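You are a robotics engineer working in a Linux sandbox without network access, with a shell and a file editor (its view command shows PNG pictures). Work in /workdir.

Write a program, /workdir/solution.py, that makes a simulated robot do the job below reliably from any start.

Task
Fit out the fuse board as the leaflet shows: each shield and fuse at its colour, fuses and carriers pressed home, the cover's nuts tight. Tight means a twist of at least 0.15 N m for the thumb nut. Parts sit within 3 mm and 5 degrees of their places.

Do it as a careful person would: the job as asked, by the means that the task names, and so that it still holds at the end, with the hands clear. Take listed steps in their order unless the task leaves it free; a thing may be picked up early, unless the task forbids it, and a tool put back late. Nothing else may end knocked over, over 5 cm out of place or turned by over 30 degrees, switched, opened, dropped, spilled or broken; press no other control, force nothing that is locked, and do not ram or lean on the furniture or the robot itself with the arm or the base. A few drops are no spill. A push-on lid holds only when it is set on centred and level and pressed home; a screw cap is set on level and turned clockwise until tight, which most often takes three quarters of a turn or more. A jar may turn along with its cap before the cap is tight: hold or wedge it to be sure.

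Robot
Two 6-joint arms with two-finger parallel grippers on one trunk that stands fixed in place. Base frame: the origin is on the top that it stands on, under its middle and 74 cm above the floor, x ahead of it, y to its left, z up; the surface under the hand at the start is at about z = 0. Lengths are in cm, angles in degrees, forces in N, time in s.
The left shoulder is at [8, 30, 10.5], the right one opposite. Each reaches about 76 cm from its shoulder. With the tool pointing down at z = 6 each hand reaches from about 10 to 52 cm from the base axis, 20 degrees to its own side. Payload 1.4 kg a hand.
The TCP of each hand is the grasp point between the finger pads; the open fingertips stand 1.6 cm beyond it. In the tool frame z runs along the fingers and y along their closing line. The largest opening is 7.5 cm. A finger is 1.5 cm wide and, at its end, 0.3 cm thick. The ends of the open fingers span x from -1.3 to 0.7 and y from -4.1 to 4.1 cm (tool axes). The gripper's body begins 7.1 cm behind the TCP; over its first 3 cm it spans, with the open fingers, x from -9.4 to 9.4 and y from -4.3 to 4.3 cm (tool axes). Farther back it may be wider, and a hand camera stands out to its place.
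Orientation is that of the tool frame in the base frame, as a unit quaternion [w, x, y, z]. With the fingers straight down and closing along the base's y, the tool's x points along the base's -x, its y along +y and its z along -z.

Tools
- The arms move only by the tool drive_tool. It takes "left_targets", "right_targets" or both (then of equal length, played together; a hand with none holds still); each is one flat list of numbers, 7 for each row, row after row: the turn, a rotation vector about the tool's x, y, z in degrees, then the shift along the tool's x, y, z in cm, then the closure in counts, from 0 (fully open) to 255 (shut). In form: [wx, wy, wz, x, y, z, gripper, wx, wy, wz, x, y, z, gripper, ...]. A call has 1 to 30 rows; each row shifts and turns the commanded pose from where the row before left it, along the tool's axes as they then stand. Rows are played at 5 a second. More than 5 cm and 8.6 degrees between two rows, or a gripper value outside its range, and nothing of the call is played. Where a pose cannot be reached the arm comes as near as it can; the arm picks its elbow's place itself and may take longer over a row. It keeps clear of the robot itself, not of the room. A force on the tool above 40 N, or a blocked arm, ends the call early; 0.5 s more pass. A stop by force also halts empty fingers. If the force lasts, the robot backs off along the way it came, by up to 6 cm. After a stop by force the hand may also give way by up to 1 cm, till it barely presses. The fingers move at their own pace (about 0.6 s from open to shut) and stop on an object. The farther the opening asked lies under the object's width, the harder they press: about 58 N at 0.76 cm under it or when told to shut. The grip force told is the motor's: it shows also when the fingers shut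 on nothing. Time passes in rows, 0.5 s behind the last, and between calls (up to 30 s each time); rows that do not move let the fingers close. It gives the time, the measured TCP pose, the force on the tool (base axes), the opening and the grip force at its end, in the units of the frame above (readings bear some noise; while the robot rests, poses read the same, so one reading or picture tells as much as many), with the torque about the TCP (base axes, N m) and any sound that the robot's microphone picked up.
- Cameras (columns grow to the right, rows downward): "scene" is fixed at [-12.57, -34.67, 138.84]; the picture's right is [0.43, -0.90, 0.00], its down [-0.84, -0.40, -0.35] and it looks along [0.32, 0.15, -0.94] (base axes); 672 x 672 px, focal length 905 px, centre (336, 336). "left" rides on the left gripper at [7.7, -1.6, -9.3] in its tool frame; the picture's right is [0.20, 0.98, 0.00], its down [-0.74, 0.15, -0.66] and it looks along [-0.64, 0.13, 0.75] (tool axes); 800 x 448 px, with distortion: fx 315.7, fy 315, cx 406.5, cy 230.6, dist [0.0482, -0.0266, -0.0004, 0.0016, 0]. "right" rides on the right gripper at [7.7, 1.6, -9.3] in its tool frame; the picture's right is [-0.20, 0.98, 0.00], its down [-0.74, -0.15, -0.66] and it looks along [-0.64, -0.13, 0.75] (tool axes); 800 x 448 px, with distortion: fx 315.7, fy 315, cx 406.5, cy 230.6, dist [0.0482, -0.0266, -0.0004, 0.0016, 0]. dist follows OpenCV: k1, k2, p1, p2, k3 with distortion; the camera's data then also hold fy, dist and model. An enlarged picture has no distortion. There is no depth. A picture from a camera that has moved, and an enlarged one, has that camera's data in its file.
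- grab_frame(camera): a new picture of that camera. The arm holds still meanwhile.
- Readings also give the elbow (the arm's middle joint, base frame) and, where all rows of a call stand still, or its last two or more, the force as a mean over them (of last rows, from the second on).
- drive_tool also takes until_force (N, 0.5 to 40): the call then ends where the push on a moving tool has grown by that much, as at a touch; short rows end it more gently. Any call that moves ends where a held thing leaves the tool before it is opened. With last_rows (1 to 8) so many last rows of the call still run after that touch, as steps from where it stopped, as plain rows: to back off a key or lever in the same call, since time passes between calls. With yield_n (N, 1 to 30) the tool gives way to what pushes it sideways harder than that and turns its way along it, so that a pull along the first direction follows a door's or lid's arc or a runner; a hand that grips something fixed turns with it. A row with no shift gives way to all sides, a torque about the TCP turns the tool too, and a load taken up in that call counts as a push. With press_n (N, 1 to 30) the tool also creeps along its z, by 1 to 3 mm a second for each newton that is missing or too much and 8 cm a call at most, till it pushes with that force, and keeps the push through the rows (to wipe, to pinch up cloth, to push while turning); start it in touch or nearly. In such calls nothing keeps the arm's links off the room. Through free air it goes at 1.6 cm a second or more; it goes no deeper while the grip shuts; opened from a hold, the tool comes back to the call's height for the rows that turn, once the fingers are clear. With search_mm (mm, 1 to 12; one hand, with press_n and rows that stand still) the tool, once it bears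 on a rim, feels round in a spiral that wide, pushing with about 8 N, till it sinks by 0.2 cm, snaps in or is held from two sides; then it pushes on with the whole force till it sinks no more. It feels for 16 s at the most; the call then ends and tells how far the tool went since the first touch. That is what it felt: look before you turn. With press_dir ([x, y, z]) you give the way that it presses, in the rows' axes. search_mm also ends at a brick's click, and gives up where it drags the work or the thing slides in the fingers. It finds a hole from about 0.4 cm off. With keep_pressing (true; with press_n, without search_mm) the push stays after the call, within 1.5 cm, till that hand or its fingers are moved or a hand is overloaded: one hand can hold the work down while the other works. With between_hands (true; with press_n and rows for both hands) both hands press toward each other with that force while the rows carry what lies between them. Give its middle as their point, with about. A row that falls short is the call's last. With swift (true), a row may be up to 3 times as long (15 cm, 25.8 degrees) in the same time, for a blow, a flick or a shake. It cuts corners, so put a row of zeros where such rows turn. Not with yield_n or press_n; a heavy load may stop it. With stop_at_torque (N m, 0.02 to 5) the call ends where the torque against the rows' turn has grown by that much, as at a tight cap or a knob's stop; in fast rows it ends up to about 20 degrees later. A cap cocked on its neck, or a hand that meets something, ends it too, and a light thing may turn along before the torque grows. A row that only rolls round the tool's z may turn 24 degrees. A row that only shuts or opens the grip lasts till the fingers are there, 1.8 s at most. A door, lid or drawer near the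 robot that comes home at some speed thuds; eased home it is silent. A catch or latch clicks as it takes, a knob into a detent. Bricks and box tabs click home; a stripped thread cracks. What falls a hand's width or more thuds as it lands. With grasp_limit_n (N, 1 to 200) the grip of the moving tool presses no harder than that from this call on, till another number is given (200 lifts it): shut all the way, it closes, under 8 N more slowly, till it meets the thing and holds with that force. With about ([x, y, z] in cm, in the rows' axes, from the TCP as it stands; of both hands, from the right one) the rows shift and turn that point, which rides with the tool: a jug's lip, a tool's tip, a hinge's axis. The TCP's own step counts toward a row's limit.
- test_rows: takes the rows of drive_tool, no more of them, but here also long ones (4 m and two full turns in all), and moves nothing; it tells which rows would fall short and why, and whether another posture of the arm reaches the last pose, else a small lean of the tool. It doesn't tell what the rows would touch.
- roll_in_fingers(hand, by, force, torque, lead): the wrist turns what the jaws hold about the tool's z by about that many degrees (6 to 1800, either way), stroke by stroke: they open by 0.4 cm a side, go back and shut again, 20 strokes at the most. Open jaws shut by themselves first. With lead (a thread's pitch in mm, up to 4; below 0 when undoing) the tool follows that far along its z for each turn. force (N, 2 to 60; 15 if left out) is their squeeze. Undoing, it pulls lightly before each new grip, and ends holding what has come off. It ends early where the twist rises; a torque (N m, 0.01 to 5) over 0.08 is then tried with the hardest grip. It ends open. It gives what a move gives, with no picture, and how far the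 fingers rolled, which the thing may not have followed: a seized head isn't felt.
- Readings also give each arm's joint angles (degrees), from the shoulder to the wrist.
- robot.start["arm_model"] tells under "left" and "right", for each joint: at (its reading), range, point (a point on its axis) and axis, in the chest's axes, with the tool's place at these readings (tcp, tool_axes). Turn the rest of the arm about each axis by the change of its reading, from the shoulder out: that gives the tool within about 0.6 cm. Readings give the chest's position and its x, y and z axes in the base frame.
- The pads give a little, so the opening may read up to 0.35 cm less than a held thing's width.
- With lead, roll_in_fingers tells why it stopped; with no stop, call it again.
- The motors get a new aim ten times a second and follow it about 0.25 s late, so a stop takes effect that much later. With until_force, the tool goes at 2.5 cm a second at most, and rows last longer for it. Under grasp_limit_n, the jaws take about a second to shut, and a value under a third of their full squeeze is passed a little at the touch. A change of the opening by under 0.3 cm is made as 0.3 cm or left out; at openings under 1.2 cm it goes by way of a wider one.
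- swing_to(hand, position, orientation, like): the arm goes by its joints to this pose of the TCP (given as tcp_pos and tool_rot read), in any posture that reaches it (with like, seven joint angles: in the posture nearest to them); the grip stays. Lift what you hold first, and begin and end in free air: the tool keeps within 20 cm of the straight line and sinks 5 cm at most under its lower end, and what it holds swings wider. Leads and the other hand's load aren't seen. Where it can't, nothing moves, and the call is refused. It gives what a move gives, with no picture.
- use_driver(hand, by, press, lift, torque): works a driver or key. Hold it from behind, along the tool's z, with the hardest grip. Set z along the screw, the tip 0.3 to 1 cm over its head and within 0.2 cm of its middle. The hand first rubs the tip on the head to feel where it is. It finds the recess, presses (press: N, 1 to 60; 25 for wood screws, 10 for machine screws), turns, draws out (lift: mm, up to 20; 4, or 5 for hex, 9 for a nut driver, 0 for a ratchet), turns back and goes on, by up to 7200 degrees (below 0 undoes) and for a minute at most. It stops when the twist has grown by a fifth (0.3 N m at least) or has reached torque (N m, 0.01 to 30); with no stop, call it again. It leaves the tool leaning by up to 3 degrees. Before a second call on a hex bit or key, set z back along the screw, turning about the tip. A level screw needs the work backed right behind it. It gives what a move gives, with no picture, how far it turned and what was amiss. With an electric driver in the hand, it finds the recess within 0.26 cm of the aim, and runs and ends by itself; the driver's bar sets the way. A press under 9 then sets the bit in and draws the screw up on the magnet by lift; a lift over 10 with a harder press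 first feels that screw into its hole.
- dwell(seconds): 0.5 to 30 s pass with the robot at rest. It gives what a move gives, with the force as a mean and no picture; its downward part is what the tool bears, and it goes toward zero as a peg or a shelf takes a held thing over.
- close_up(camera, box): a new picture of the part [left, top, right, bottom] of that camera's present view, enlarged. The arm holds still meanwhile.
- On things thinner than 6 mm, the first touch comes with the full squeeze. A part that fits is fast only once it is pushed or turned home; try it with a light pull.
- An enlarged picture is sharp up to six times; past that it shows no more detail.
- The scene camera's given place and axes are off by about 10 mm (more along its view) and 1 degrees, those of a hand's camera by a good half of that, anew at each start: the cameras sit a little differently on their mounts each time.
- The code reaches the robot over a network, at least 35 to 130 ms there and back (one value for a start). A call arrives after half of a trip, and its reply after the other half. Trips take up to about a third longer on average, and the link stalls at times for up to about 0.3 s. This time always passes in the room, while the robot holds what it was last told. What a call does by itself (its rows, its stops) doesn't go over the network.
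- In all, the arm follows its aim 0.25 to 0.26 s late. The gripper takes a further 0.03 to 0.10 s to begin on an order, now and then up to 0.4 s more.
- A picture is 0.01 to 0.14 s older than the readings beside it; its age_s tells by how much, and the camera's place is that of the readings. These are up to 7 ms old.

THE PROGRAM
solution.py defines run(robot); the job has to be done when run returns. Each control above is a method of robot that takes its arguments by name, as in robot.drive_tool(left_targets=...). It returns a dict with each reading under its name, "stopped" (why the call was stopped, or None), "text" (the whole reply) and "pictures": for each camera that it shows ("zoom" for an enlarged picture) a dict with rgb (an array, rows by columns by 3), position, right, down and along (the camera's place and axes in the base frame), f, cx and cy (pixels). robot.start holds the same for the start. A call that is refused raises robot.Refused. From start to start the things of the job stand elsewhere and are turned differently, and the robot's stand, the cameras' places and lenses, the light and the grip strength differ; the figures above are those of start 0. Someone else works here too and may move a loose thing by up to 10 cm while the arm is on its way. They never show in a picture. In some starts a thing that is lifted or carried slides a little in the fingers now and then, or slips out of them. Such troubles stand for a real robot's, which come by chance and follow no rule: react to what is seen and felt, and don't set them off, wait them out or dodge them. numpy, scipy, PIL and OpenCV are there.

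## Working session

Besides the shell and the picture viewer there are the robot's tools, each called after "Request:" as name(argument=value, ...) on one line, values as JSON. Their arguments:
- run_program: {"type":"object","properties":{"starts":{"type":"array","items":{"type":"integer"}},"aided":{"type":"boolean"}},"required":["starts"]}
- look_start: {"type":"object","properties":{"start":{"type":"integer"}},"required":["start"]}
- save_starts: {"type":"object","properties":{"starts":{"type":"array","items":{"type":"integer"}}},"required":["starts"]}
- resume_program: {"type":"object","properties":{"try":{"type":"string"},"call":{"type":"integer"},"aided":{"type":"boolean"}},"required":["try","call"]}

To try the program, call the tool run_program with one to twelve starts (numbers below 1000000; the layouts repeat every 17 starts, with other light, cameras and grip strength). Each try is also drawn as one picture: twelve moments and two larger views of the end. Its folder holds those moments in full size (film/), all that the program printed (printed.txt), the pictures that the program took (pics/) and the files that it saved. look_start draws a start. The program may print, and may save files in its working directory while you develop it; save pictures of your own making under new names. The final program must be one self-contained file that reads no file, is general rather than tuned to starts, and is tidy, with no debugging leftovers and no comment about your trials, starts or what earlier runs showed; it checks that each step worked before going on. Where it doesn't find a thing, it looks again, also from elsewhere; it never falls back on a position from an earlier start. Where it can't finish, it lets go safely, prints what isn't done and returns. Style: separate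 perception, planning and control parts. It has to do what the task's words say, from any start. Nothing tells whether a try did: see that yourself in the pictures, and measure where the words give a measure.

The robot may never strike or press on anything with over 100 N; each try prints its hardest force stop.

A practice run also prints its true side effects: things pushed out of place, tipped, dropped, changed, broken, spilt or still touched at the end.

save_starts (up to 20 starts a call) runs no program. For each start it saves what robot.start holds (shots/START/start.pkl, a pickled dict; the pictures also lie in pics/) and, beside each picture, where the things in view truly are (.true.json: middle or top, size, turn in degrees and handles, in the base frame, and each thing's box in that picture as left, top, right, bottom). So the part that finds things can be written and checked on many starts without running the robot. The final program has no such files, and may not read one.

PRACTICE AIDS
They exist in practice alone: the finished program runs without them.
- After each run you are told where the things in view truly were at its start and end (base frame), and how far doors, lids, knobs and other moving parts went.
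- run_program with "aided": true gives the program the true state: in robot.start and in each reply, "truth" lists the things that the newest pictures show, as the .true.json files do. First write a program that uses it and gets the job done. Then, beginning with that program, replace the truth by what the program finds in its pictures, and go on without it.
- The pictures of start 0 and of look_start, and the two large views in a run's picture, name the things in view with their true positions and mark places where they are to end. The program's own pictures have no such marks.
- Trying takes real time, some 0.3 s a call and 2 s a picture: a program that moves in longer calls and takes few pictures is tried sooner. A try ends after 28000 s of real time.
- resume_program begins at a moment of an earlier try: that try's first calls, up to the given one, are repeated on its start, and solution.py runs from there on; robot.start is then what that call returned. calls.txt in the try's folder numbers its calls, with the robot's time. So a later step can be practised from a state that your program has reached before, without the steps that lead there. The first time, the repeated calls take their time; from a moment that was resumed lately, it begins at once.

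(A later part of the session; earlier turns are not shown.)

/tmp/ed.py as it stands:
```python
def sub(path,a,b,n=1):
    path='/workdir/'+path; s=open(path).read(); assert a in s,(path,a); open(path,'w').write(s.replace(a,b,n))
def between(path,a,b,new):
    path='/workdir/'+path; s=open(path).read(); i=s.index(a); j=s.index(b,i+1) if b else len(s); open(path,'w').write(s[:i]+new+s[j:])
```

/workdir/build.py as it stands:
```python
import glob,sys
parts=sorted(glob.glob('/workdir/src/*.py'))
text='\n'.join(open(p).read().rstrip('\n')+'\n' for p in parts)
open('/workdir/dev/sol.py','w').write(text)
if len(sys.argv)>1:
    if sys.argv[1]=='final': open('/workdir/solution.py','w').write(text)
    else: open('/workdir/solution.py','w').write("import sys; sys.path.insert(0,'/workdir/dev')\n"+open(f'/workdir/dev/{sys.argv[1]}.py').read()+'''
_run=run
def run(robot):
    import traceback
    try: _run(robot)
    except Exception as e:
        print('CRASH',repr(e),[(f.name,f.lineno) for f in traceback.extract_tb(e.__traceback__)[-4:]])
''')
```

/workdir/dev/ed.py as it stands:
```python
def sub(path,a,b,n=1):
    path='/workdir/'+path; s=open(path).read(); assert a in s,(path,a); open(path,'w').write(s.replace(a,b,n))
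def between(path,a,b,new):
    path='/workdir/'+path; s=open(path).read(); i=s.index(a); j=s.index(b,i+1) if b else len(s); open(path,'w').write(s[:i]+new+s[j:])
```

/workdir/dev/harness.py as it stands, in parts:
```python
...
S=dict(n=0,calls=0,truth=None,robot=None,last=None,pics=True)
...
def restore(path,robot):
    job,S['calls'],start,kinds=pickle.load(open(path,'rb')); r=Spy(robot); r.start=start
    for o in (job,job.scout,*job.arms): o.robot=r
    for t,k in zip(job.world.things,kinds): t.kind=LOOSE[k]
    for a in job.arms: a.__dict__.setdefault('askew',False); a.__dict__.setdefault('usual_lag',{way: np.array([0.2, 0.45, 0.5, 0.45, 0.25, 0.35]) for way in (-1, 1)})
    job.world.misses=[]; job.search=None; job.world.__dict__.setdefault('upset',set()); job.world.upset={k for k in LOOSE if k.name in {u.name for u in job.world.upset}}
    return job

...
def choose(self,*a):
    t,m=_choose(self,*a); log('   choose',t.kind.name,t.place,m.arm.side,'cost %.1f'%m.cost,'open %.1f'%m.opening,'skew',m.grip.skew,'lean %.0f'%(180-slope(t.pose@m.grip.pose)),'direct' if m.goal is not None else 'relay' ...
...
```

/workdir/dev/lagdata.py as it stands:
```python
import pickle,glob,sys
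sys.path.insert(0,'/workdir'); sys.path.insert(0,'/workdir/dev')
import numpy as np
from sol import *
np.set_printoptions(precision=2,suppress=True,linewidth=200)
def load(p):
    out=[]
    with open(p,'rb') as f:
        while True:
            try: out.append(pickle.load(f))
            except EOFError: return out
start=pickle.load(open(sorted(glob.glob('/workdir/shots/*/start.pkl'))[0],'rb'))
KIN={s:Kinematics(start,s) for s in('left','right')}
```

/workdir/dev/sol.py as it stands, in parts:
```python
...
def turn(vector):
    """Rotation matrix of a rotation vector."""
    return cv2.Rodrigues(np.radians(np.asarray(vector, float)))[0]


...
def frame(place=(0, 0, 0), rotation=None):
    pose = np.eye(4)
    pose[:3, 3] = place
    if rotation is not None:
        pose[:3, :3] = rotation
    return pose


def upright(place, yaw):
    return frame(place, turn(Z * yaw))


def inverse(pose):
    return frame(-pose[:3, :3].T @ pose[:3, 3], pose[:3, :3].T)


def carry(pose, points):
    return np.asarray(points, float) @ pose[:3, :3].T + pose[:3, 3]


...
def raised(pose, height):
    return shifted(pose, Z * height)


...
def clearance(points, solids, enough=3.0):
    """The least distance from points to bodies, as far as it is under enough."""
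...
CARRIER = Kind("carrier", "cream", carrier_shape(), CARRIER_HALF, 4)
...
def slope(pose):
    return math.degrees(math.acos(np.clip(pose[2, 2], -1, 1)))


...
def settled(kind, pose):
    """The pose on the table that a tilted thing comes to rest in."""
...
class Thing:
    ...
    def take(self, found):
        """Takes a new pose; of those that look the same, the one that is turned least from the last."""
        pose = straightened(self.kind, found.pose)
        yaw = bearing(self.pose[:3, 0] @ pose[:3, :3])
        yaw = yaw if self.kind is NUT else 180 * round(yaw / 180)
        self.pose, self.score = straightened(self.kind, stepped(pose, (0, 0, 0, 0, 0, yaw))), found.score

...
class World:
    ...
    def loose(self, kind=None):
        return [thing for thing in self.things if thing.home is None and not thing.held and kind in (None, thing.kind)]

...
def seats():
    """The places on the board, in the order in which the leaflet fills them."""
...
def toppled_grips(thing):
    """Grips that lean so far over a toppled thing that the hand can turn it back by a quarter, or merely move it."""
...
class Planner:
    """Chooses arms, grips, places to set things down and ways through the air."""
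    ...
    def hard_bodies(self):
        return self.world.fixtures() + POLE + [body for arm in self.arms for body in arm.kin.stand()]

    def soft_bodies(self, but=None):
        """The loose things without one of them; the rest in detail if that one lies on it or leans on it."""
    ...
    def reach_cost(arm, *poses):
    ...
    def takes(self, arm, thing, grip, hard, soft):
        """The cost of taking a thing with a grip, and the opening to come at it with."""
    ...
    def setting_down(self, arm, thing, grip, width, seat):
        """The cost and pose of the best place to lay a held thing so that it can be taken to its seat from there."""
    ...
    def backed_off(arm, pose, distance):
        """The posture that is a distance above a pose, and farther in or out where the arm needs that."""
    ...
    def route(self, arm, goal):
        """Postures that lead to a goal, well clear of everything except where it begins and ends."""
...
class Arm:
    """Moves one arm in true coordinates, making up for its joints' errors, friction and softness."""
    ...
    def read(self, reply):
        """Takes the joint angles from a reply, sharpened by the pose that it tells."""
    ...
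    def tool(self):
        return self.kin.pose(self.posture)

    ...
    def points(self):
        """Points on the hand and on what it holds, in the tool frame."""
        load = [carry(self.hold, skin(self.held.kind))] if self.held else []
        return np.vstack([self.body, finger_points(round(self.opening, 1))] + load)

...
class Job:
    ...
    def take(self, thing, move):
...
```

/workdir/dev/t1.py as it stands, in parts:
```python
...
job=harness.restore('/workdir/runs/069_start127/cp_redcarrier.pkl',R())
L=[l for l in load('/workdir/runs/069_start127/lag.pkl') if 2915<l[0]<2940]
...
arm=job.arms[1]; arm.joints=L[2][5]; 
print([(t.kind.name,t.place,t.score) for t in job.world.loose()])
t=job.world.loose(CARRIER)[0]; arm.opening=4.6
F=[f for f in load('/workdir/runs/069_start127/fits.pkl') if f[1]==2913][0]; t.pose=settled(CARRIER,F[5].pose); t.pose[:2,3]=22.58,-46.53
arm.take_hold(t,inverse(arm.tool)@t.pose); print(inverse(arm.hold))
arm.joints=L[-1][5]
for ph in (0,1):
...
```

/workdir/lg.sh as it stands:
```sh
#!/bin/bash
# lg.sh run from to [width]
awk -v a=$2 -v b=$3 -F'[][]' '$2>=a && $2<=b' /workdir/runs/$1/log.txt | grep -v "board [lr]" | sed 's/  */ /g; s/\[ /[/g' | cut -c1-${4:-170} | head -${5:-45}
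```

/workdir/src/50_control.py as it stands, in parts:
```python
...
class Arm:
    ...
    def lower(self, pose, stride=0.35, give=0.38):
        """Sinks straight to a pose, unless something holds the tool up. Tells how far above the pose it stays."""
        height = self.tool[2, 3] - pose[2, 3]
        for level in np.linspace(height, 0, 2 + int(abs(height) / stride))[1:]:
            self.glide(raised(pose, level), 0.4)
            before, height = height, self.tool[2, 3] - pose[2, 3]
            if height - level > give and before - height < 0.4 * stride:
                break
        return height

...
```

```bash
cd /workdir && python3 - <<'E'
s=open('dev/t1.py').read()
s=s[:s.index('arm.joints=L[-1][5]')]+'''
print([(a.side,p[:3,3].round(1),an) for a,p,an in job.planner.avoided])
ph=job.world.loose(CARRIER)[0]; 
for yaw in (0,45,90):
  ph.take(Fit(upright((19,-8.5,3.2),yaw)@frame(rotation=turn(X*90)),None,.73))
  for l in L[-5:]:
    arm.joints=l[5]
    c,pose=job.planner.setting_down(arm,t,inverse(arm.hold),4.6,seats()[11]); tool=pose@inverse(arm.hold)
    g=job.planner.backed_off(arm,tool,LOOK_HEIGHT)
    try: r=len(job.planner.route(arm,g))
    except Exception as e: r=e
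    P=carry(arm.tool,arm.points()); print(l[0],tool[:3,3],g,r,clearance(P,job.planner.hard_bodies()),clearance(P,job.planner.soft_bodies()))
'''
s=s.replace('t=job.world.loose(CARRIER)[0]','t=job.world.loose(CARRIER)[1]')
open('dev/t1.py','w').write(s)
E
cd dev; python3 t1.py | tail -16
```

```text
[('left', array([17.8, 31.7,  1.6]), 7), ('left', array([17.8, 31.7,  1.6]), 7), ('left', array([17.8, 31.5,  1.7]), 7), ('left', array([17.8, 32. ,  1.7]), 7), ('left', array([17.8, 32. ,  1.7]), 7)]
2930 [ 38.17 -27.38   2.68] [-17.92  29.22  91.74  80.15  55.62  55.65] 5 3.0 0.6195652103385854
2933 [ 38.17 -27.38   2.68] [-17.92  29.22  91.74  80.15  55.62  55.65] 4 3.0 3.0
2935 [ 38.17 -27.38   2.68] [-17.92  29.22  91.74  80.15  55.62  55.65] 3 3.0 3.0
2937 [ 38.17 -27.38   2.68] [-17.92  29.22  91.74  80.15  55.62  55.65] 2 3.0 3.0
2939 [ 38.17 -27.38   2.68] [-17.92  29.22  91.74  80.15  55.62  55.65] 2 3.0 3.0
2930 [ 38.17 -27.38   2.68] [-17.92  29.22  91.74  80.15  55.62  55.65] 5 3.0 0.6195652103385854
2933 [ 38.17 -27.38   2.68] [-17.92  29.22  91.74  80.15  55.62  55.65] 4 3.0 3.0
2935 [ 38.17 -27.38   2.68] [-17.92  29.22  91.74  80.15  55.62  55.65] 3 3.0 3.0
2937 [ 38.17 -27.38   2.68] [-17.92  29.22  91.74  80.15  55.62  55.65] 2 3.0 3.0
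2939 [ 38.17 -27.38   2.68] [-17.92  29.22  91.74  80.15  55.62  55.65] 2 3.0 3.0
2930 [ 38.17 -27.38   2.68] [-17.92  29.22  91.74  80.15  55.62  55.65] 5 3.0 0.6195652103385854
2933 [ 38.17 -27.38   2.68] [-17.92  29.22  91.74  80.15  55.62  55.65] 4 3.0 3.0
2935 [ 38.17 -27.38   2.68] [-17.92  29.22  91.74  80.15  55.62  55.65] 3 3.0 3.0
2937 [ 38.17 -27.38   2.68] [-17.92  29.22  91.74  80.15  55.62  55.65] 2 3.0 3.0
2939 [ 38.17 -27.38   2.68] [-17.92  29.22  91.74  80.15  55.62  55.65] 2 3.0 3.0
```

```bash
cd /workdir && cat >> dev/harness.py <<'E'
_route=Planner.route
def route(self,arm,goal):
    try: return _route(self,arm,goal)
    except Setback:
        keep=arm.robot
        for a in self.arms: a.robot=None
        pickle.dump((self,arm.side,goal),open('route_%d.pkl'%S['calls'],'wb'))
        for a in self.arms: a.robot=keep
        raise
Planner.route=route
E
cat > dev/t1.py <<'E'
from lagdata import *
import cv2,os,time
os.chdir('/tmp'); import harness
class R: start=None; Refused=Exception
job=harness.restore('/workdir/runs/069_start124/cp_redcarrier.pkl',R())
Arm.may_go=lambda s,p:True
t=job.world.loose(CARRIER)[0]
F=[f for f in load('/workdir/runs/069_start124/fits.pkl') if 1046<f[1]<1214 and f[0]=='thing']; print([(f[1],f[5].pose[:3,3],f[5].score) for f in F])
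for yaw in (-154,26,-64,116):
    t.pose=settled(CARRIER,upright((53.8,-69.6,1.4),yaw)@frame(rotation=turn(Y*90))); t.score=.9; t0=time.time()
    try: th,m=job.planner.choose([t],seats()[11]); print(m.cost,180-slope(t.pose@m.grip.pose),m.grip.width,time.time()-t0)
    except Setback as e: print(e)
E
cd dev; python3 t1.py; cd ..; ./lg.sh 069_start125 500 700 170 60 | grep -v "observe\|board\|press"
```

```text
[]
no hand can take the carrier
no hand can take the carrier
no hand can take the carrier
no hand can take the carrier
[501] held r 0.93 [32.17 -8.56 7.98] slope 4.8 yaw 89.1 grip [0.09 0. 1.46 0. 4.96 -0. ] w 2.49
[507] lower 1.84 z 9.42 F [1.2 0.8 0.4] w 2.49
[511] held r 0.95 [32.47 -8.08 8.45] slope 5.5 yaw 89.2 grip [-0.2 0.06 1.99 0. 4.96 -0. ] w 2.49
[517] held r 0.91 [32.05 -8.85 7.87] slope 4.6 yaw 89.1 grip [-0.19 0.06 1.99 0. 4.96 -0. ] w 2.49
[523] held r 0.93 [32.21 -8.72 8.15] slope 5.2 yaw 89.0 grip [-0.19 0.06 1.99 0. 4.96 -0. ] w 2.49
[538] seated r 0.95 [32.15 -8.62 7.04] slope 6.4 yaw -87.6 
[538] >> seated blue fuse [-0. -0.08 0.44 -6.29 -0. 3.33] [([32.5, -8.3, 7.1], 88.0, 124, [6.4, 7.9])]
[542] held r 0.95 [32.3 -8.46 7.31] slope 4.7 yaw 88.9 grip [-0.24 0.06 1.99 0. 4.96 -0. ] w 2.49
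[548] held r 0.94 [32.13 -8.84 7.72] slope 4.5 yaw 89.0 grip [-0.24 0.06 1.99 0. 4.96 -0. ] w 2.49
[554] held r 0.91 [32.18 -8.68 8.22] slope 5.1 yaw 89.1 grip [-0.24 0.06 1.99 0. 4.96 -0. ] w 2.49
[569] seated r 0.95 [32.12 -8.56 7.09] slope 6.8 yaw -87.4 
[569] >> seated blue fuse [-0. -0.08 0.48 -6.79 -0. 3.49] [([32.5, -8.3, 7.2], 88.0, 124, [6.4, 7.9])]
[573] held r 0.93 [32.27 -8.44 7.51] slope 4.9 yaw 88.7 grip [-0.3 0.07 2. -0. 4.96 0. ] w 2.49
[579] held r 0.93 [32.24 -8.8 8.08] slope 4.7 yaw 89.2 grip [-0.3 0.07 2. -0. 4.96 0. ] w 2.49
[592] seated r 0.92 [32.05 -8.55 7.09] slope 6.7 yaw -87.2 
[592] >> seated blue fuse [-0. -0.1 0.48 -6.66 -0. 3.62] [([32.4, -8.3, 7.2], 88.0, 123, [6.4, 7.9])]
[596] held r 0.95 [32.21 -8.46 6.99] slope 5.8 yaw 88.7 grip [-0.3 0.07 2. 0. 4.96 0. ] w 2.49
[602] held r 0.93 [32.12 -8.85 8.11] slope 4.6 yaw 89.1 grip [-0.3 0.07 2. -0. 4.96 0. ] w 2.49
[616] seated r 0.92 [32.11 -8.56 7.08] slope 5.9 yaw -87.3 
[616] >> seated blue fuse [-0. -0.09 0.47 -5.83 -0. 3.6 ] [([32.4, -8.3, 7.1], 89.0, 124, [6.4, 7.9])]
[616] !! Trying again: the blue fuse won't start in its clips
[617] held r 0.95 [32.19 -8.38 6.79] slope 5.6 yaw 88.8 grip [-0.32 0.07 2. -0. 4.96 0. ] w 2.49
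[623] held r 0.95 [32.15 -8.73 9.16] slope 4.8 yaw 89.0 grip [-0.32 0.07 2. 0. 4.96 0. ] w 2.49
[629] held r 0.92 [32.14 -8.94 8.63] slope 4.6 yaw 89.3 grip [-0.31 0.07 2. -0. 4.96 0. ] w 2.49
[641] lower 0.45 z 8.51 F [0.6 3.3 6.2] w 2.49
[645] held r 0.93 [32.3 -8.45 7.46] slope 5.7 yaw 89.0 grip [0.07 -0.01 1.28 0. 4.96 0. ] w 2.49
[660] seated r 0.92 [32.2 -8.54 7.08] slope 5.8 yaw -87.1 
[660] >> seated blue fuse [-0. 0.01 0.46 -5.67 0.41 3.84] [([32.6, -8.3, 7.1], 90.0, 125, [6.4, 7.9])]
[675] seated r 0.75 [32.26 -8.56 6.7 ] slope 2.0 yaw -88.5 
[675] >> seated blue fuse [-0. 0.01 0.07 -1.97 0. 2.46] [([32.5, -8.3, 6.7], 90.0, 129, [6.0, 7.4])]
[675] checkpoint bluefuse
[675] == red fuse t 0
[675] choose red fuse [30.72 14.12 0.64] left cost 0.5 open 2.9 skew 0 lean 0 relay
[683] thing l 0.84 [31.36 14. 0.47] slope 0.0 yaw 94.6 red fuse -> [31.28 13.98 0.64] 0 95 0.84
[685] thing l 0.90 [31.24 13.8 0.61] slope 2.7 yaw 94.1 red fuse -> [31.22 13.79 0.64] 0 94 0.71
[691] lower 1.43 z 1.55 F [0.1 0. 7. ] w 2.89
[696] shut z 2.13 F [-0.62 0.99 -0.27] w 1.14
[699] shut z 2.04 F [-0.12 0.06 -0.08] w 1.15
```

```bash
cd /workdir && python3 - <<'E'
import glob,re,numpy as np
rows=[]
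for p in sorted(glob.glob('runs/06[2-9]*/log.txt')+glob.glob('runs/059*/log.txt')):
    L=open(p).read().split('\n'); seat=''; prev=''
    for l in L:
        if '== ' in l: seat=l.split('== ')[1].split(' t ')[0]
        m=re.search(r'lower (\S+) z (\S+) F \[\s*(\S+)\s+(\S+)\s+(\S+)\s*\] w (\S+)',l)
        if m: rows.append((seat.split()[-1] if seat else '',float(m[1]),float(m[2]),float(m[5]),float(m[6]),p.split('/')[1],l.split()[0]))
def show(name,sel):
    a=np.array([(r[1],r[3]) for r in sel]); print(name,len(a),'stay pct',np.percentile(a[:,0],[1,10,50,90,99]).round(2),'Fz pct',np.percentile(a[:,1],[0,1,5,10,50,90]).round(1))
    print('   low F:',[(r[1],r[3],r[5][6:],r[6]) for r in sorted(sel,key=lambda r:r[3])[:10]])
show('clips',[r for r in rows if r[0]=='fuse' and r[2]>6])
show('table',[r for r in rows if r[0]=='fuse' and r[2]<3 and r[4]>2.2 and r[1]>1])
show('shield caught',[r for r in rows if r[0]=='shield' and r[2]>4 and r[1]>.45])
show('carrier caught',[r for r in rows if r[0]=='carrier' and r[2]>4 and r[1]>1.1])
show('cover caught',[r for r in rows if r[0]=='cover' and r[2]>7 and r[1]>1.0])
show('nut',[r for r in rows if r[0]=='nut' and r[2]>7 and r[1]>.37])
E
cat >> dev/t1.py <<'E'
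t.pose=settled(CARRIER,upright((53.8,-69.6,1.4),-154)@frame(rotation=turn(Y*90)))
a=job.arms[1]; P=job.planner
for g in toppled_grips(t):
    p=t.pose@g.pose
    if abs(180-slope(p)-45)<6: print(round(180-slope(p)),p[:3,2],P.reach_cost(a,p,raised(p,2.2)),P.takes(a,t,g,P.hard_bodies(),P.soft_bodies(t)),P.backed_off(a,p,6.5) is not None)
E
cd dev; python3 t1.py | tail -16
```

```text
clips 102 stay pct [0.61 0.93 1.03 1.17 1.44] Fz pct [0.4 0.6 2.5 3.4 5.2 6.8]
   low F: [(1.84, 0.4, 'art125', '[507]'), (1.08, 0.6, 'art114', '[662]'), (1.23, 0.9, 'art97', '[416]'), (1.17, 1.8, 'art125', '[775]'), (1.16, 2.3, 'art121', '[390]'), (1.17, 2.5, 'art108', '[348]'), (1.11, 2.5, 'art127', '[942]'), (1.09, 2.8, 'art97', '[684]'), (1.16, 2.8, 'art111', '[405]'), (1.08, 3.1, 'art117', '[406]')]
table 137 stay pct [1.12 1.33 1.62 1.86 2.35] Fz pct [2.7 4.  4.4 4.9 6.9 9.9]
   low F: [(1.81, 2.7, 'art98', '[545]'), (1.73, 3.9, 'art115', '[584]'), (1.17, 4.1, 'art97', '[508]'), (1.96, 4.2, 'art109', '[519]'), (1.64, 4.2, 'art119', '[351]'), (1.78, 4.3, 'art108', '[320]'), (1.7, 4.3, 'art119', '[425]'), (1.4, 4.4, 'art120', '[498]'), (1.57, 4.5, 'art115', '[664]'), (1.59, 4.6, 'art109', '[291]')]
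shield caught 48 stay pct [1.8  2.94 3.01 3.1  3.68] Fz pct [-1.3 -0.6  0.7  2.1  5.6  7.7]
   low F: [(3.61, -1.3, 'art119', '[218]'), (3.75, 0.1, 'art127', '[418]'), (2.96, 0.4, 'art114', '[272]'), (3.1, 1.3, 'art127', '[519]'), (2.98, 1.4, 'art121', '[321]'), (3.1, 2.4, 'art121', '[306]'), (2.96, 3.3, 'art121', '[263]'), (3.03, 3.4, 'art114', '[279]'), (3.07, 3.8, 'art114', '[292]'), (2.96, 3.9, 'art117', '[329]')]
carrier caught 248 stay pct [2.07 2.18 2.43 2.74 2.79] Fz pct [0.4 1.1 1.7 2.3 5.1 7.1]
   low F: [(2.46, 0.4, 'art127', '[1677]'), (2.42, 0.9, 'art127', '[1621]'), (3.46, 1.1, 'art111', '[852]'), (2.69, 1.1, 'art127', '[1272]'), (2.49, 1.2, 'art127', '[1519]'), (2.2, 1.3, 'art125', '[1357]'), (2.5, 1.3, 'art127', '[1670]'), (2.41, 1.4, 'art127', '[2175]'), (2.48, 1.5, 'art127', '[1656]'), (2.51, 1.6, 'art127', '[1286]')]
cover caught 2 stay pct [1.45 1.45 1.46 1.48 1.48] Fz pct [1.2 1.2 1.3 1.4 2.2 3. ]
   low F: [(1.48, 1.2, 'art109', '[997]'), (1.45, 3.2, 'art120', '[1330]')]
nut 47 stay pct [0.45 0.66 0.79 1.02 1.62] Fz pct [0.6 1.3 2.5 3.4 5.8 6.9]
   low F: [(2.01, 0.6, 'art110', '[1474]'), (0.44, 2.2, 'art123', '[1253]'), (0.79, 2.3, 'art125', '[1960]'), (0.54, 3.0, 'art97', '[1175]'), (0.97, 3.2, 'art108', '[1188]'), (0.73, 3.6, 'art117', '[1376]'), (0.49, 3.9, 'art103', '[1196]'), (0.72, 4.1, 'art97', '[1143]'), (0.89, 4.1, 'art126', '[1250]'), (0.88, 4.4, 'art101', '[1226]')]
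45 [-0.64 -0.31 -0.71] inf (inf, 7.5) False
40 [-0.58 -0.28 -0.77] inf (inf, 7.5) False
40 [ 0.58  0.28 -0.77] inf (inf, 7.5) True
45 [ 0.64  0.31 -0.71] inf (inf, 7.5) True
45 [ 0.64  0.31 -0.71] inf (inf, 7.5) True
40 [ 0.58  0.28 -0.77] inf (inf, 7.5) True
40 [-0.58 -0.28 -0.77] inf (inf, 7.5) False
45 [-0.64 -0.31 -0.71] inf (inf, 7.5) False
45 [-0.31  0.64 -0.71] inf (inf, 7.5) False
40 [-0.28  0.58 -0.77] inf (inf, 7.5) False
40 [ 0.28 -0.58 -0.77] inf (inf, 7.5) False
45 [ 0.31 -0.64 -0.71] inf (inf, 7.5) False
45 [ 0.31 -0.64 -0.71] 0 (inf, np.float64(3.7800000000000002)) True
40 [ 0.28 -0.58 -0.77] 0.16906780008489594 (np.float64(inf), np.float64(3.7800000000000002)) True
40 [-0.28  0.58 -0.77] inf (inf, 7.5) False
45 [-0.31  0.64 -0.71] inf (inf, 7.5) False
```

```bash
cd /workdir && python3 - <<'E'
import sys; sys.path.insert(0,'/workdir/dev')
from ed import *
sub('src/50_control.py','''            if height - level > give and before - height < 0.4 * stride:
''','''            if height - level > give + 0.3 * (self.force[2] < 1.5) and before - height < 0.4 * stride:
''')
E
python3 build.py e_full; python3 lint.py; rm -rf src_bak69; cp -r src src_bak69; du -sh runs; df -h /workdir | tail -1
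```

```text
22G	runs
/dev/vda        252G   25G   58G  30% /
```

Request:
run_program(starts=[128,129,130,131,132,133,134,135], aided=true)

```text
start 128: the program ran to its end; ended at 2180 s after 1786 calls; force stops 0; side effects: none; picture: runs/070_start128/film.png
truly, at the start (base frame, cm): white fuse shield middle [46.6, 39.5, 0.5], turned 18.0 degrees; blue fuse shield middle [42.3, 30.9, 0.5], turned -71.0 degrees; red fuse shield middle [43.1, 48.4, 0.5], turned -178.0 degrees; green fuse shield middle [38.2, 41.5, 0.5], turned -6.0 degrees; fuse cover middle [38.0, -18.5, 2.6], turned 117.0 degrees; white cartridge fuse middle [23.7, 45.4, 0.3], turned 135.0 degrees; blue cartridge fuse middle [20.1, 23.1, 0.5], turned -171.0 degrees; red cartridge fuse middle [13.7, 45.5, 0.6], turned -56.0 degrees; green cartridge fuse middle [31.4, 34.8, 0.8], turned -130.0 degrees; fuse carrier middle [24.5, -14.5, 1.6], turned -6.0 degrees; fuse carrier middle [26.5, -22.7, 1.6], turned 174.0 degrees; fuse carrier middle [7.9, -15.5, 1.6], turned 83.0 degrees; fuse carrier middle [30.1, -43.4, 1.6], turned 36.0 degrees; thumb nut middle [28.2, 49.6, 0.7], turned -150.0 degrees; thumb nut middle [14.1, 35.3, 0.7], turned -70.0 degrees; fuse rest middle [26.0, 35.0, 1.2], turned -90.0 degrees
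truly, at the end (base frame, cm): blue fuse shield middle [32.5, 11.7, 4.7], turned 90.0 degrees; red fuse shield middle [32.6, 8.4, 4.7], turned 90.0 degrees; green fuse shield middle [32.4, 5.0, 4.7], turned -90.0 degrees; fuse cover middle [32.6, 9.9, 8.3], turned -90.0 degrees; white cartridge fuse middle [32.5, 15.1, 6.5], turned -90.0 degrees; green cartridge fuse middle [32.5, 4.9, 7.0], turned 90.0 degrees; fuse carrier middle [32.5, 11.7, 6.8], turned -90.0 degrees; fuse carrier middle [32.5, 4.9, 6.8], turned -90.0 degrees; fuse carrier middle [32.5, 15.1, 6.8], turned 90.0 degrees; fuse carrier middle [32.5, 8.3, 6.8], turned 90.0 degrees; thumb nut middle [32.5, 18.3, 9.8], turned 32.0 degrees; thumb nut middle [32.5, 1.7, 9.8], turned -179.0 degrees; fuse rest middle [26.0, 35.0, 1.2], turned -90.0 degrees
7 setbacks; [1786] !! Not done: right nut

start 129: the program ran to its end; ended at 1802 s after 1357 calls; force stops 0; side effects: none; picture: runs/070_start129/film.png
truly, at the start (base frame, cm): white fuse shield middle [30.7, 3.3, 0.5], turned -81.0 degrees; blue fuse shield middle [43.4, -22.1, 0.5], turned -31.0 degrees; red fuse shield middle [41.9, 5.6, 0.5], turned -60.0 degrees; green fuse shield middle [46.3, -2.6, 0.5], turned 69.0 degrees; fuse cover middle [41.1, -59.8, 2.6], turned -63.0 degrees; white cartridge fuse middle [39.2, -9.7, 0.3], turned 71.0 degrees; blue cartridge fuse middle [36.3, -13.2, 0.5], turned -71.0 degrees; red cartridge fuse middle [23.6, -3.8, 1.9], turned -106.0 degrees; green cartridge fuse middle [32.2, -2.8, 0.8], turned -64.0 degrees; fuse carrier middle [12.4, -47.1, 1.6], turned 81.0 degrees; fuse carrier middle [9.7, -57.3, 1.6], turned 103.0 degrees; fuse carrier middle [25.9, -64.9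, 1.6], turned -33.0 degrees; fuse carrier middle [26.6, -78.1, 1.6], turned -124.0 degrees; thumb nut middle [22.2, 13.0, 0.7], turned 5.0 degrees; thumb nut middle [30.8, 8.2, 0.7], turned -121.0 degrees; fuse board leaflet middle [62.9, -40.1, 13.3], turned -83.0 degrees
truly, at the end (base frame, cm): blue fuse shield middle [32.5, -28.3, 4.7], turned -90.0 degrees; red fuse shield middle [32.6, -31.8, 4.7], turned -90.0 degrees; green fuse shield middle [32.4, -35.2, 4.7], turned -90.0 degrees; fuse cover middle [32.5, -29.9, 8.3], turned -90.0 degrees; fuse carrier middle [32.5, -28.3, 6.8], turned 90.0 degrees; fuse carrier middle [32.5, -24.9, 6.8], turned 90.0 degrees; fuse carrier middle [32.5, -31.7, 6.8], turned -90.0 degrees; fuse carrier middle [32.5, -35.1, 6.8], turned -90.0 degrees; thumb nut middle [32.5, -21.7, 9.8], turned 90.0 degrees; thumb nut middle [32.5, -38.3, 9.8], turned -62.0 degrees
0 setbacks; [1357] !! The fuse board is fitted out.

start 130: the program ran to its end; ended at 1415 s after 1387 calls; force stops 0; side effects: none; picture: runs/070_start130/film.png
truly, at the start (base frame, cm): white fuse shield middle [38.4, 60.3, 0.5], turned -81.0 degrees; blue fuse shield middle [37.5, 47.8, 0.5], turned -155.0 degrees; red fuse shield middle [45.2, 66.9, 0.5], turned 128.0 degrees; green fuse shield middle [40.9, 54.5, 0.5], turned -75.0 degrees; fuse cover middle [39.5, 1.7, 2.6], turned 144.0 degrees; white cartridge fuse middle [6.9, 48.8, 0.3], turned -149.0 degrees; blue cartridge fuse middle [18.3, 42.5, 0.5], turned 127.0 degrees; red cartridge fuse middle [31.5, 61.8, 0.6], turned -172.0 degrees; green cartridge fuse middle [20.2, 53.2, 0.8], turned -179.0 degrees; fuse carrier middle [13.8, 22.7, 1.6], turned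 -158.0 degrees; fuse carrier middle [8.3, 9.8, 1.6], turned -35.0 degrees; fuse carrier middle [14.9, 5.8, 1.6], turned -125.0 degrees; fuse carrier middle [23.5, -12.3, 1.6], turned -67.0 degrees; thumb nut middle [38.7, 75.1, 0.7], turned -141.0 degrees; thumb nut middle [31.9, 70.2, 0.7], turned -39.0 degrees; fuse rest middle [26.0, 55.0, 1.2], turned -90.0 degrees
truly, at the end (base frame, cm): white fuse shield middle [32.5, 35.1, 4.7], turned 91.0 degrees; blue fuse shield middle [32.4, 31.7, 4.7], turned 90.0 degrees; red fuse shield middle [32.6, 28.3, 4.7], turned -90.0 degrees; green fuse shield middle [32.5, 24.8, 4.7], turned 90.0 degrees; fuse cover middle [39.5, 1.7, 2.6], turned 144.0 degrees; blue cartridge fuse middle [32.5, 31.7, 6.7], turned -90.0 degrees; red cartridge fuse middle [32.5, 28.3, 6.8], turned 90.0 degrees; green cartridge fuse middle [32.4, 24.9, 7.0], turned 90.0 degrees; fuse carrier middle [32.5, 31.7, 6.8], turned -90.0 degrees; fuse carrier middle [22.0, 5.9, 1.6], turned 180.0 degrees; fuse carrier middle [32.5, 35.1, 6.8], turned 90.0 degrees; thumb nut middle [38.7, 75.1, 0.7], turned -141.0 degrees; thumb nut middle [31.9, 70.2, 0.7], turned -39.0 degrees; fuse rest middle [26.0, 55.0, 1.2], turned -90.0 degrees
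6 setbacks; [1387] !! Not done: blue carrier, red carrier, green carrier, cover, left nut, right nut

start 131: the program ran to its end; ended at 716 s after 623 calls; force stops 1, the hardest at 40 N; side effects: none; picture: runs/070_start131/film.png
truly, at the start (base frame, cm): white fuse shield middle [45.9, 29.0, 0.5], turned 134.0 degrees; blue fuse shield middle [40.8, 16.8, 0.5], turned -113.0 degrees; red fuse shield middle [38.4, 40.8, 0.5], turned -106.0 degrees; green fuse shield middle [41.6, 22.6, 0.5], turned -95.0 degrees; fuse cover middle [48.1, -30.6, 2.6], turned -10.0 degrees; white cartridge fuse middle [45.1, 35.9, 0.3], turned -157.0 degrees; blue cartridge fuse middle [28.6, 17.8, 0.5], turned -24.0 degrees; red cartridge fuse middle [39.9, 30.5, 0.6], turned 38.0 degrees; green cartridge fuse middle [22.7, 22.4, 2.1], turned -91.0 degrees; fuse carrier middle [31.5, -24.5, 1.6], turned -95.0 degrees; fuse carrier middle [12.2, -18.3, 1.6], turned -158.0 degrees; fuse carrier middle [29.9, -37.0, 1.6], turned -87.0 degrees; fuse carrier middle [17.1, -44.5, 1.6], turned -84.0 degrees; thumb nut middle [25.8, 49.9, 0.7], turned -134.0 degrees; thumb nut middle [21.6, 36.1, 0.7], turned 68.0 degrees; fuse rest middle [22.8, 24.2, 1.2], turned -91.0 degrees
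truly, at the end (base frame, cm): white fuse shield middle [32.6, 5.2, 4.7], turned 90.0 degrees; blue fuse shield middle [32.5, 1.6, 4.7], turned 90.0 degrees; red fuse shield middle [32.5, -1.6, 4.7], turned 90.0 degrees; green fuse shield middle [32.6, -5.1, 4.7], turned 90.0 degrees; fuse cover middle [48.1, -30.6, 2.6], turned -10.0 degrees; white cartridge fuse middle [33.6, 7.2, 4.5], turned 103.0 degrees; blue cartridge fuse middle [28.6, 17.8, 0.5], turned -24.0 degrees; red cartridge fuse middle [39.9, 30.5, 0.6], turned 38.0 degrees; green cartridge fuse middle [22.7, 22.4, 2.1], turned -91.0 degrees; fuse carrier middle [31.5, -24.5, 1.6], turned -95.0 degrees; fuse carrier middle [12.2, -18.3, 1.6], turned -158.0 degrees; fuse carrier middle [29.9, -37.0, 1.6], turned -87.0 degrees; fuse carrier middle [17.1, -44.5, 1.6], turned -84.0 degrees; thumb nut middle [25.8, 49.9, 0.7], turned -134.0 degrees; thumb nut middle [21.6, 36.1, 0.7], turned 68.0 degrees; fuse rest middle [22.8, 24.2, 1.2], turned -91.0 degrees
6 setbacks; [623] !! Not done: white fuse, blue fuse, red fuse, green fuse, white carrier, blue carrier, red carrier, green carrier, cover, left nut, right nut

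start 132: the program ran to its end; ended at 2212 s after 1744 calls; force stops 0; side effects: none; picture: runs/070_start132/film.png
truly, at the start (base frame, cm): white fuse shield middle [34.3, -2.3, 0.5], turned 114.0 degrees; blue fuse shield middle [38.8, -13.6, 0.5], turned -92.0 degrees; red fuse shield middle [44.2, 5.6, 0.5], turned -83.0 degrees; green fuse shield middle [43.0, -3.3, 0.5], turned 97.0 degrees; fuse cover middle [34.9, -62.8, 2.6], turned -91.0 degrees; white cartridge fuse middle [41.7, -8.2, 0.3], turned 40.0 degrees; blue cartridge fuse middle [11.5, -7.9, 0.5], turned 126.0 degrees; red cartridge fuse middle [21.2, 8.4, 0.6], turned 73.0 degrees; green cartridge fuse middle [31.4, -8.0, 0.8], turned -23.0 degrees; fuse carrier middle [12.4, -43.4, 1.6], turned -162.0 degrees; fuse carrier middle [17.8, -54.8, 1.6], turned -13.0 degrees; fuse carrier middle [24.3, -58.7, 1.6], turned -12.0 degrees; fuse carrier middle [26.5, -73.0, 1.6], turned 113.0 degrees; thumb nut middle [33.1, 22.3, 0.7], turned 140.0 degrees; thumb nut middle [18.4, 13.0, 0.7], turned 28.0 degrees; fuse board leaflet middle [58.6, -38.3, 13.3], turned -107.0 degrees
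truly, at the end (base frame, cm): white fuse shield middle [32.5, -24.9, 4.7], turned -90.0 degrees; blue fuse shield middle [32.4, -28.3, 4.7], turned 90.0 degrees; red fuse shield middle [32.5, -31.7, 4.7], turned -90.0 degrees; green fuse shield middle [32.5, -35.1, 4.7], turned -90.0 degrees; fuse cover middle [32.5, -29.9, 8.3], turned -90.0 degrees; fuse carrier middle [32.5, -31.7, 6.8], turned 90.0 degrees; fuse carrier middle [32.5, -28.3, 6.8], turned -90.0 degrees; fuse carrier middle [32.5, -24.9, 6.8], turned -90.0 degrees; fuse carrier middle [32.5, -35.1, 6.8], turned 90.0 degrees; thumb nut middle [32.5, -38.3, 9.8], turned 105.0 degrees; thumb nut middle [32.5, -21.7, 9.8], turned -63.0 degrees
2 setbacks; [1744] !! The fuse board is fitted out.

start 133: the program ran to its end; ended at 1992 s after 1491 calls; force stops 0; side effects: none; picture: runs/070_start133/film.png
truly, at the start (base frame, cm): white fuse shield middle [46.3, 39.1, 0.5], turned -109.0 degrees; blue fuse shield middle [31.6, 36.7, 0.5], turned -91.0 degrees; red fuse shield middle [44.8, 50.9, 0.5], turned -143.0 degrees; green fuse shield middle [36.6, 48.1, 0.5], turned -74.0 degrees; fuse cover middle [40.2, -10.0, 2.6], turned 96.0 degrees; white cartridge fuse middle [34.8, 48.6, 1.3], turned 3.0 degrees; blue cartridge fuse middle [21.9, 28.2, 0.5], turned 79.0 degrees; red cartridge fuse middle [44.4, 40.0, 1.6], turned 22.0 degrees; green cartridge fuse middle [22.6, 48.3, 1.5], turned -65.0 degrees; fuse carrier middle [19.5, 9.7, 1.6], turned -38.0 degrees; fuse carrier middle [9.4, -2.7, 1.6], turned -165.0 degrees; fuse carrier middle [19.7, -11.1, 1.6], turned -78.0 degrees; fuse carrier middle [21.0, -23.3, 1.6], turned 39.0 degrees; thumb nut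 middle [17.1, 56.0, 0.7], turned -157.0 degrees; fuse rest middle [26.1, 49.1, 1.2], turned -76.0 degrees; fuse board leaflet middle [59.7, 7.6, 13.3], turned -96.0 degrees
truly, at the end (base frame, cm): white fuse shield middle [32.6, 25.1, 4.7], turned 90.0 degrees; blue fuse shield middle [32.6, 21.7, 4.7], turned -90.0 degrees; red fuse shield middle [32.5, 18.3, 4.7], turned 90.0 degrees; green fuse shield middle [32.5, 14.8, 4.7], turned 90.0 degrees; fuse cover middle [32.5, 20.0, 8.3], turned 91.0 degrees; green cartridge fuse middle [32.5, 14.9, 7.0], turned 90.0 degrees; fuse carrier middle [32.5, 25.1, 6.8], turned 90.0 degrees; fuse carrier middle [32.5, 18.3, 6.8], turned -90.0 degrees; fuse carrier middle [32.5, 21.7, 6.8], turned -90.0 degrees; fuse carrier middle [32.5, 14.9, 6.8], turned 90.0 degrees; thumb nut middle [32.5, 28.3, 9.8], turned 12.0 degrees; thumb nut middle [32.5, 11.7, 9.8], turned -67.0 degrees; fuse rest middle [26.1, 49.1, 1.2], turned -76.0 degrees
1 setbacks; [1491] !! The fuse board is fitted out.

start 134: the program ran to its end; ended at 1153 s after 1002 calls; force stops 0; side effects: fuse carrier is still touched; picture: runs/070_start134/film.png
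truly, at the start (base frame, cm): white fuse shield middle [44.7, 56.2, 0.5], turned -86.0 degrees; blue fuse shield middle [48.4, 41.3, 0.5], turned -132.0 degrees; red fuse shield middle [49.8, 74.4, 0.5], turned -4.0 degrees; green fuse shield middle [36.2, 59.1, 0.5], turned -58.0 degrees; fuse cover middle [47.4, 1.8, 2.6], turned 128.0 degrees; white cartridge fuse middle [34.6, 57.0, 1.3], turned -137.0 degrees; blue cartridge fuse middle [37.9, 47.4, 0.5], turned 126.0 degrees; red cartridge fuse middle [20.7, 64.8, 0.6], turned -124.0 degrees; green cartridge fuse middle [25.3, 53.1, 0.8], turned -166.0 degrees; fuse carrier middle [14.0, 25.0, 1.6], turned 38.0 degrees; fuse carrier middle [17.1, 7.2, 1.6], turned -135.0 degrees; fuse carrier middle [32.8, 4.9, 1.6], turned -126.0 degrees; fuse carrier middle [10.1, 3.3, 1.6], turned 28.0 degrees; thumb nut middle [37.8, 67.4, 0.7], turned -38.0 degrees; thumb nut middle [12.6, 59.8, 0.7], turned -70.0 degrees; fuse rest middle [21.0, 53.9, 1.2], turned -71.0 degrees
truly, at the end (base frame, cm): white fuse shield middle [32.5, 35.1, 4.7], turned 90.0 degrees; blue fuse shield middle [32.5, 31.7, 4.7], turned 90.0 degrees; red fuse shield middle [32.4, 28.3, 4.7], turned 90.0 degrees; green fuse shield middle [32.4, 24.9, 4.7], turned 90.0 degrees; fuse cover middle [47.4, 1.8, 2.6], turned 128.0 degrees; white cartridge fuse middle [32.5, 35.1, 6.5], turned 90.0 degrees; blue cartridge fuse middle [32.4, 31.7, 6.7], turned 90.0 degrees; red cartridge fuse middle [32.5, 28.3, 6.8], turned 90.0 degrees; green cartridge fuse middle [32.4, 24.9, 7.0], turned 90.0 degrees; fuse carrier middle [20.5, 5.9, 14.6], turned 40.0 degrees; fuse carrier middle [32.5, 31.7, 6.8], turned 90.0 degrees; fuse carrier middle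 [32.5, 35.1, 6.8], turned -90.0 degrees; fuse carrier middle [32.5, 28.3, 6.8], turned -90.0 degrees; thumb nut middle [37.8, 67.4, 0.7], turned -38.0 degrees; thumb nut middle [12.6, 59.8, 0.7], turned -70.0 degrees
6 setbacks; [1002] !! Not done: green carrier, cover, left nut, right nut

start 135: the program ran to its end; ended at 2350 s after 1786 calls; force stops 0; side effects: none; picture: runs/070_start135/film.png
truly, at the start (base frame, cm): white fuse shield middle [51.6, 3.0, 0.5], turned 85.0 degrees; blue fuse shield middle [37.9, -13.6, 0.5], turned -110.0 degrees; red fuse shield middle [36.1, 13.2, 0.5], turned -10.0 degrees; green fuse shield middle [38.1, -3.8, 0.5], turned -77.0 degrees; fuse cover middle [55.1, -55.4, 2.6], turned -18.0 degrees; white cartridge fuse middle [30.8, 0.4, 0.3], turned 161.0 degrees; blue cartridge fuse middle [17.0, -20.5, 0.5], turned -32.0 degrees; red cartridge fuse middle [13.7, -0.2, 0.6], turned -37.0 degrees; green cartridge fuse middle [32.1, -1.9, 0.8], turned -22.0 degrees; fuse carrier middle [11.8, -46.1, 1.6], turned 88.0 degrees; fuse carrier middle [34.6, -53.8, 1.6], turned 104.0 degrees; fuse carrier middle [41.4, -53.2, 1.6], turned -18.0 degrees; fuse carrier middle [8.0, -59.8, 1.6], turned -144.0 degrees; thumb nut middle [38.7, 20.2, 0.7], turned 167.0 degrees; thumb nut middle [16.6, 15.2, 0.7], turned 16.0 degrees; fuse board leaflet middle [52.9, -23.2, 13.3], turned -89.0 degrees
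truly, at the end (base frame, cm): white fuse shield middle [32.4, -25.0, 4.7], turned 90.0 degrees; blue fuse shield middle [32.4, -28.3, 4.7], turned 90.0 degrees; red fuse shield middle [32.4, -31.7, 4.7], turned 90.0 degrees; green fuse shield middle [32.5, -35.2, 4.7], turned 90.0 degrees; fuse cover middle [32.5, -30.0, 8.3], turned -90.0 degrees; fuse carrier middle [32.5, -31.7, 6.8], turned 90.0 degrees; fuse carrier middle [32.5, -24.9, 6.8], turned 90.0 degrees; fuse carrier middle [32.5, -35.1, 6.8], turned -90.0 degrees; fuse carrier middle [32.5, -28.3, 6.8], turned -90.0 degrees; thumb nut middle [32.5, -38.3, 9.8], turned 32.0 degrees; thumb nut middle [32.5, -21.7, 9.8], turned 99.0 degrees
2 setbacks; [1786] !! The fuse board is fitted out.
```

```bash
cd /workdir; grep '!!' runs/070*/log.txt | cut -c1-160 | sed 's/runs.070_//; s/.log.txt//'
```

```text
start128:[998] !! Trying again: the cover has gone
start128:[1056] !! Trying again: the cover has gone
start128:[1433] !! Trying again: the left arm stopped: stopped in row 3 (left hand): the held thing left the tool; the commanded pose is now th
start128:[1713] !! Trying again: the left arm stopped: out of reach
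start128:[1723] !! Trying again: no hand can take the nut
start128:[1740] !! Trying again: the nut isn't where it was
start128:[1784] !! Trying again: the nut isn't where it was
start128:[1784] !! Stopped: the right nut couldn't be fitted
start128:[1786] !! Not done: right nut
start129:[1357] !! The fuse board is fitted out.
start130:[121] !! Trying again: the blue shield has gone
start130:[800] !! Trying again: the left arm stopped: out of reach
start130:[846] !! Trying again: the left arm stopped: out of reach
start130:[872] !! Trying again: the carrier isn't where it was
start130:[1107] !! Trying again: the carrier won't go on
start130:[1360] !! Trying again: the carrier won't go on
start130:[1360] !! Stopped: the blue carrier couldn't be fitted
start130:[1387] !! Not done: blue carrier, red carrier, green carrier, cover, left nut, right nut
start131:[444] !! Trying again: the white fuse isn't home
start131:[452] !! Trying again: the white fuse isn't where it was
start131:[469] !! Trying again: the white fuse isn't where it was
start131:[483] !! Trying again: the white fuse isn't where it was
start131:[540] !! Trying again: the white fuse isn't where it was
start131:[621] !! Trying again: the white fuse can't be found
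start131:[621] !! Stopped: the white fuse couldn't be fitted
start131:[623] !! Not done: white fuse, blue fuse, red fuse, green fuse, white carrier, blue carrier, red carrier, green carrier, cover, left n
start132:[477] !! Trying again: the fingers didn't get hold of the blue fuse
start132:[1155] !! Trying again: the carrier won't go on
start132:[1744] !! The fuse board is fitted out.
start133:[206] !! Trying again: the blue shield isn't home
start133:[1491] !! The fuse board is fitted out.
start134:[422] !! Trying again: the blue fuse has gone
start134:[994] !! Trying again: there is no place to lay the carrier
start134:[996] !! Trying again: there is no place to lay the carrier
start134:[998] !! Trying again: there is no place to lay the carrier
start134:[1000] !! Trying again: there is no place to lay the carrier
start134:[1002] !! Trying again: there is no place to lay the carrier
start134:[1002] !! Stopped: the green carrier couldn't be fitted
start134:[1002] !! Not parked: there is no place to lay the carrier
start134:[1002] !! Not done: green carrier, cover, left nut, right nut
start135:[162] !! Trying again: the blue shield has gone
start135:[521] !! Trying again: the white fuse isn't home
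start135:[1786] !! The fuse board is fitted out.
```

```bash
cd /workdir; ls; wc -l src/*; ls runs | tail -12; df -h . | tail -1
```

```text
build.py
catches.py
dev
lg.sh
lint.py
mont.py
pick.sh
pics
res.sh
runs
shots
sol_v043.py
solution.py
src
src_bak38
src_bak43
src_bak52
src_bak62
src_bak66
src_bak69
start0
sumlog.py
v
    22 src/00_head.py
   161 src/10_geometry.py
    84 src/20_shape.py
   240 src/22_things.py
    83 src/24_kinematics.py
   192 src/30_vision.py
    83 src/32_calibration.py
   232 src/34_detect.py
   191 src/36_world.py
   180 src/38_scout.py
   418 src/40_planning.py
   268 src/50_control.py
   493 src/60_job.py
  2647 total
069_start124
069_start125
069_start126
069_start127
070_start128
070_start129
070_start130
070_start131
070_start132
070_start133
070_start134
070_start135
/dev/vda        252G   27G   55G  34% /
```

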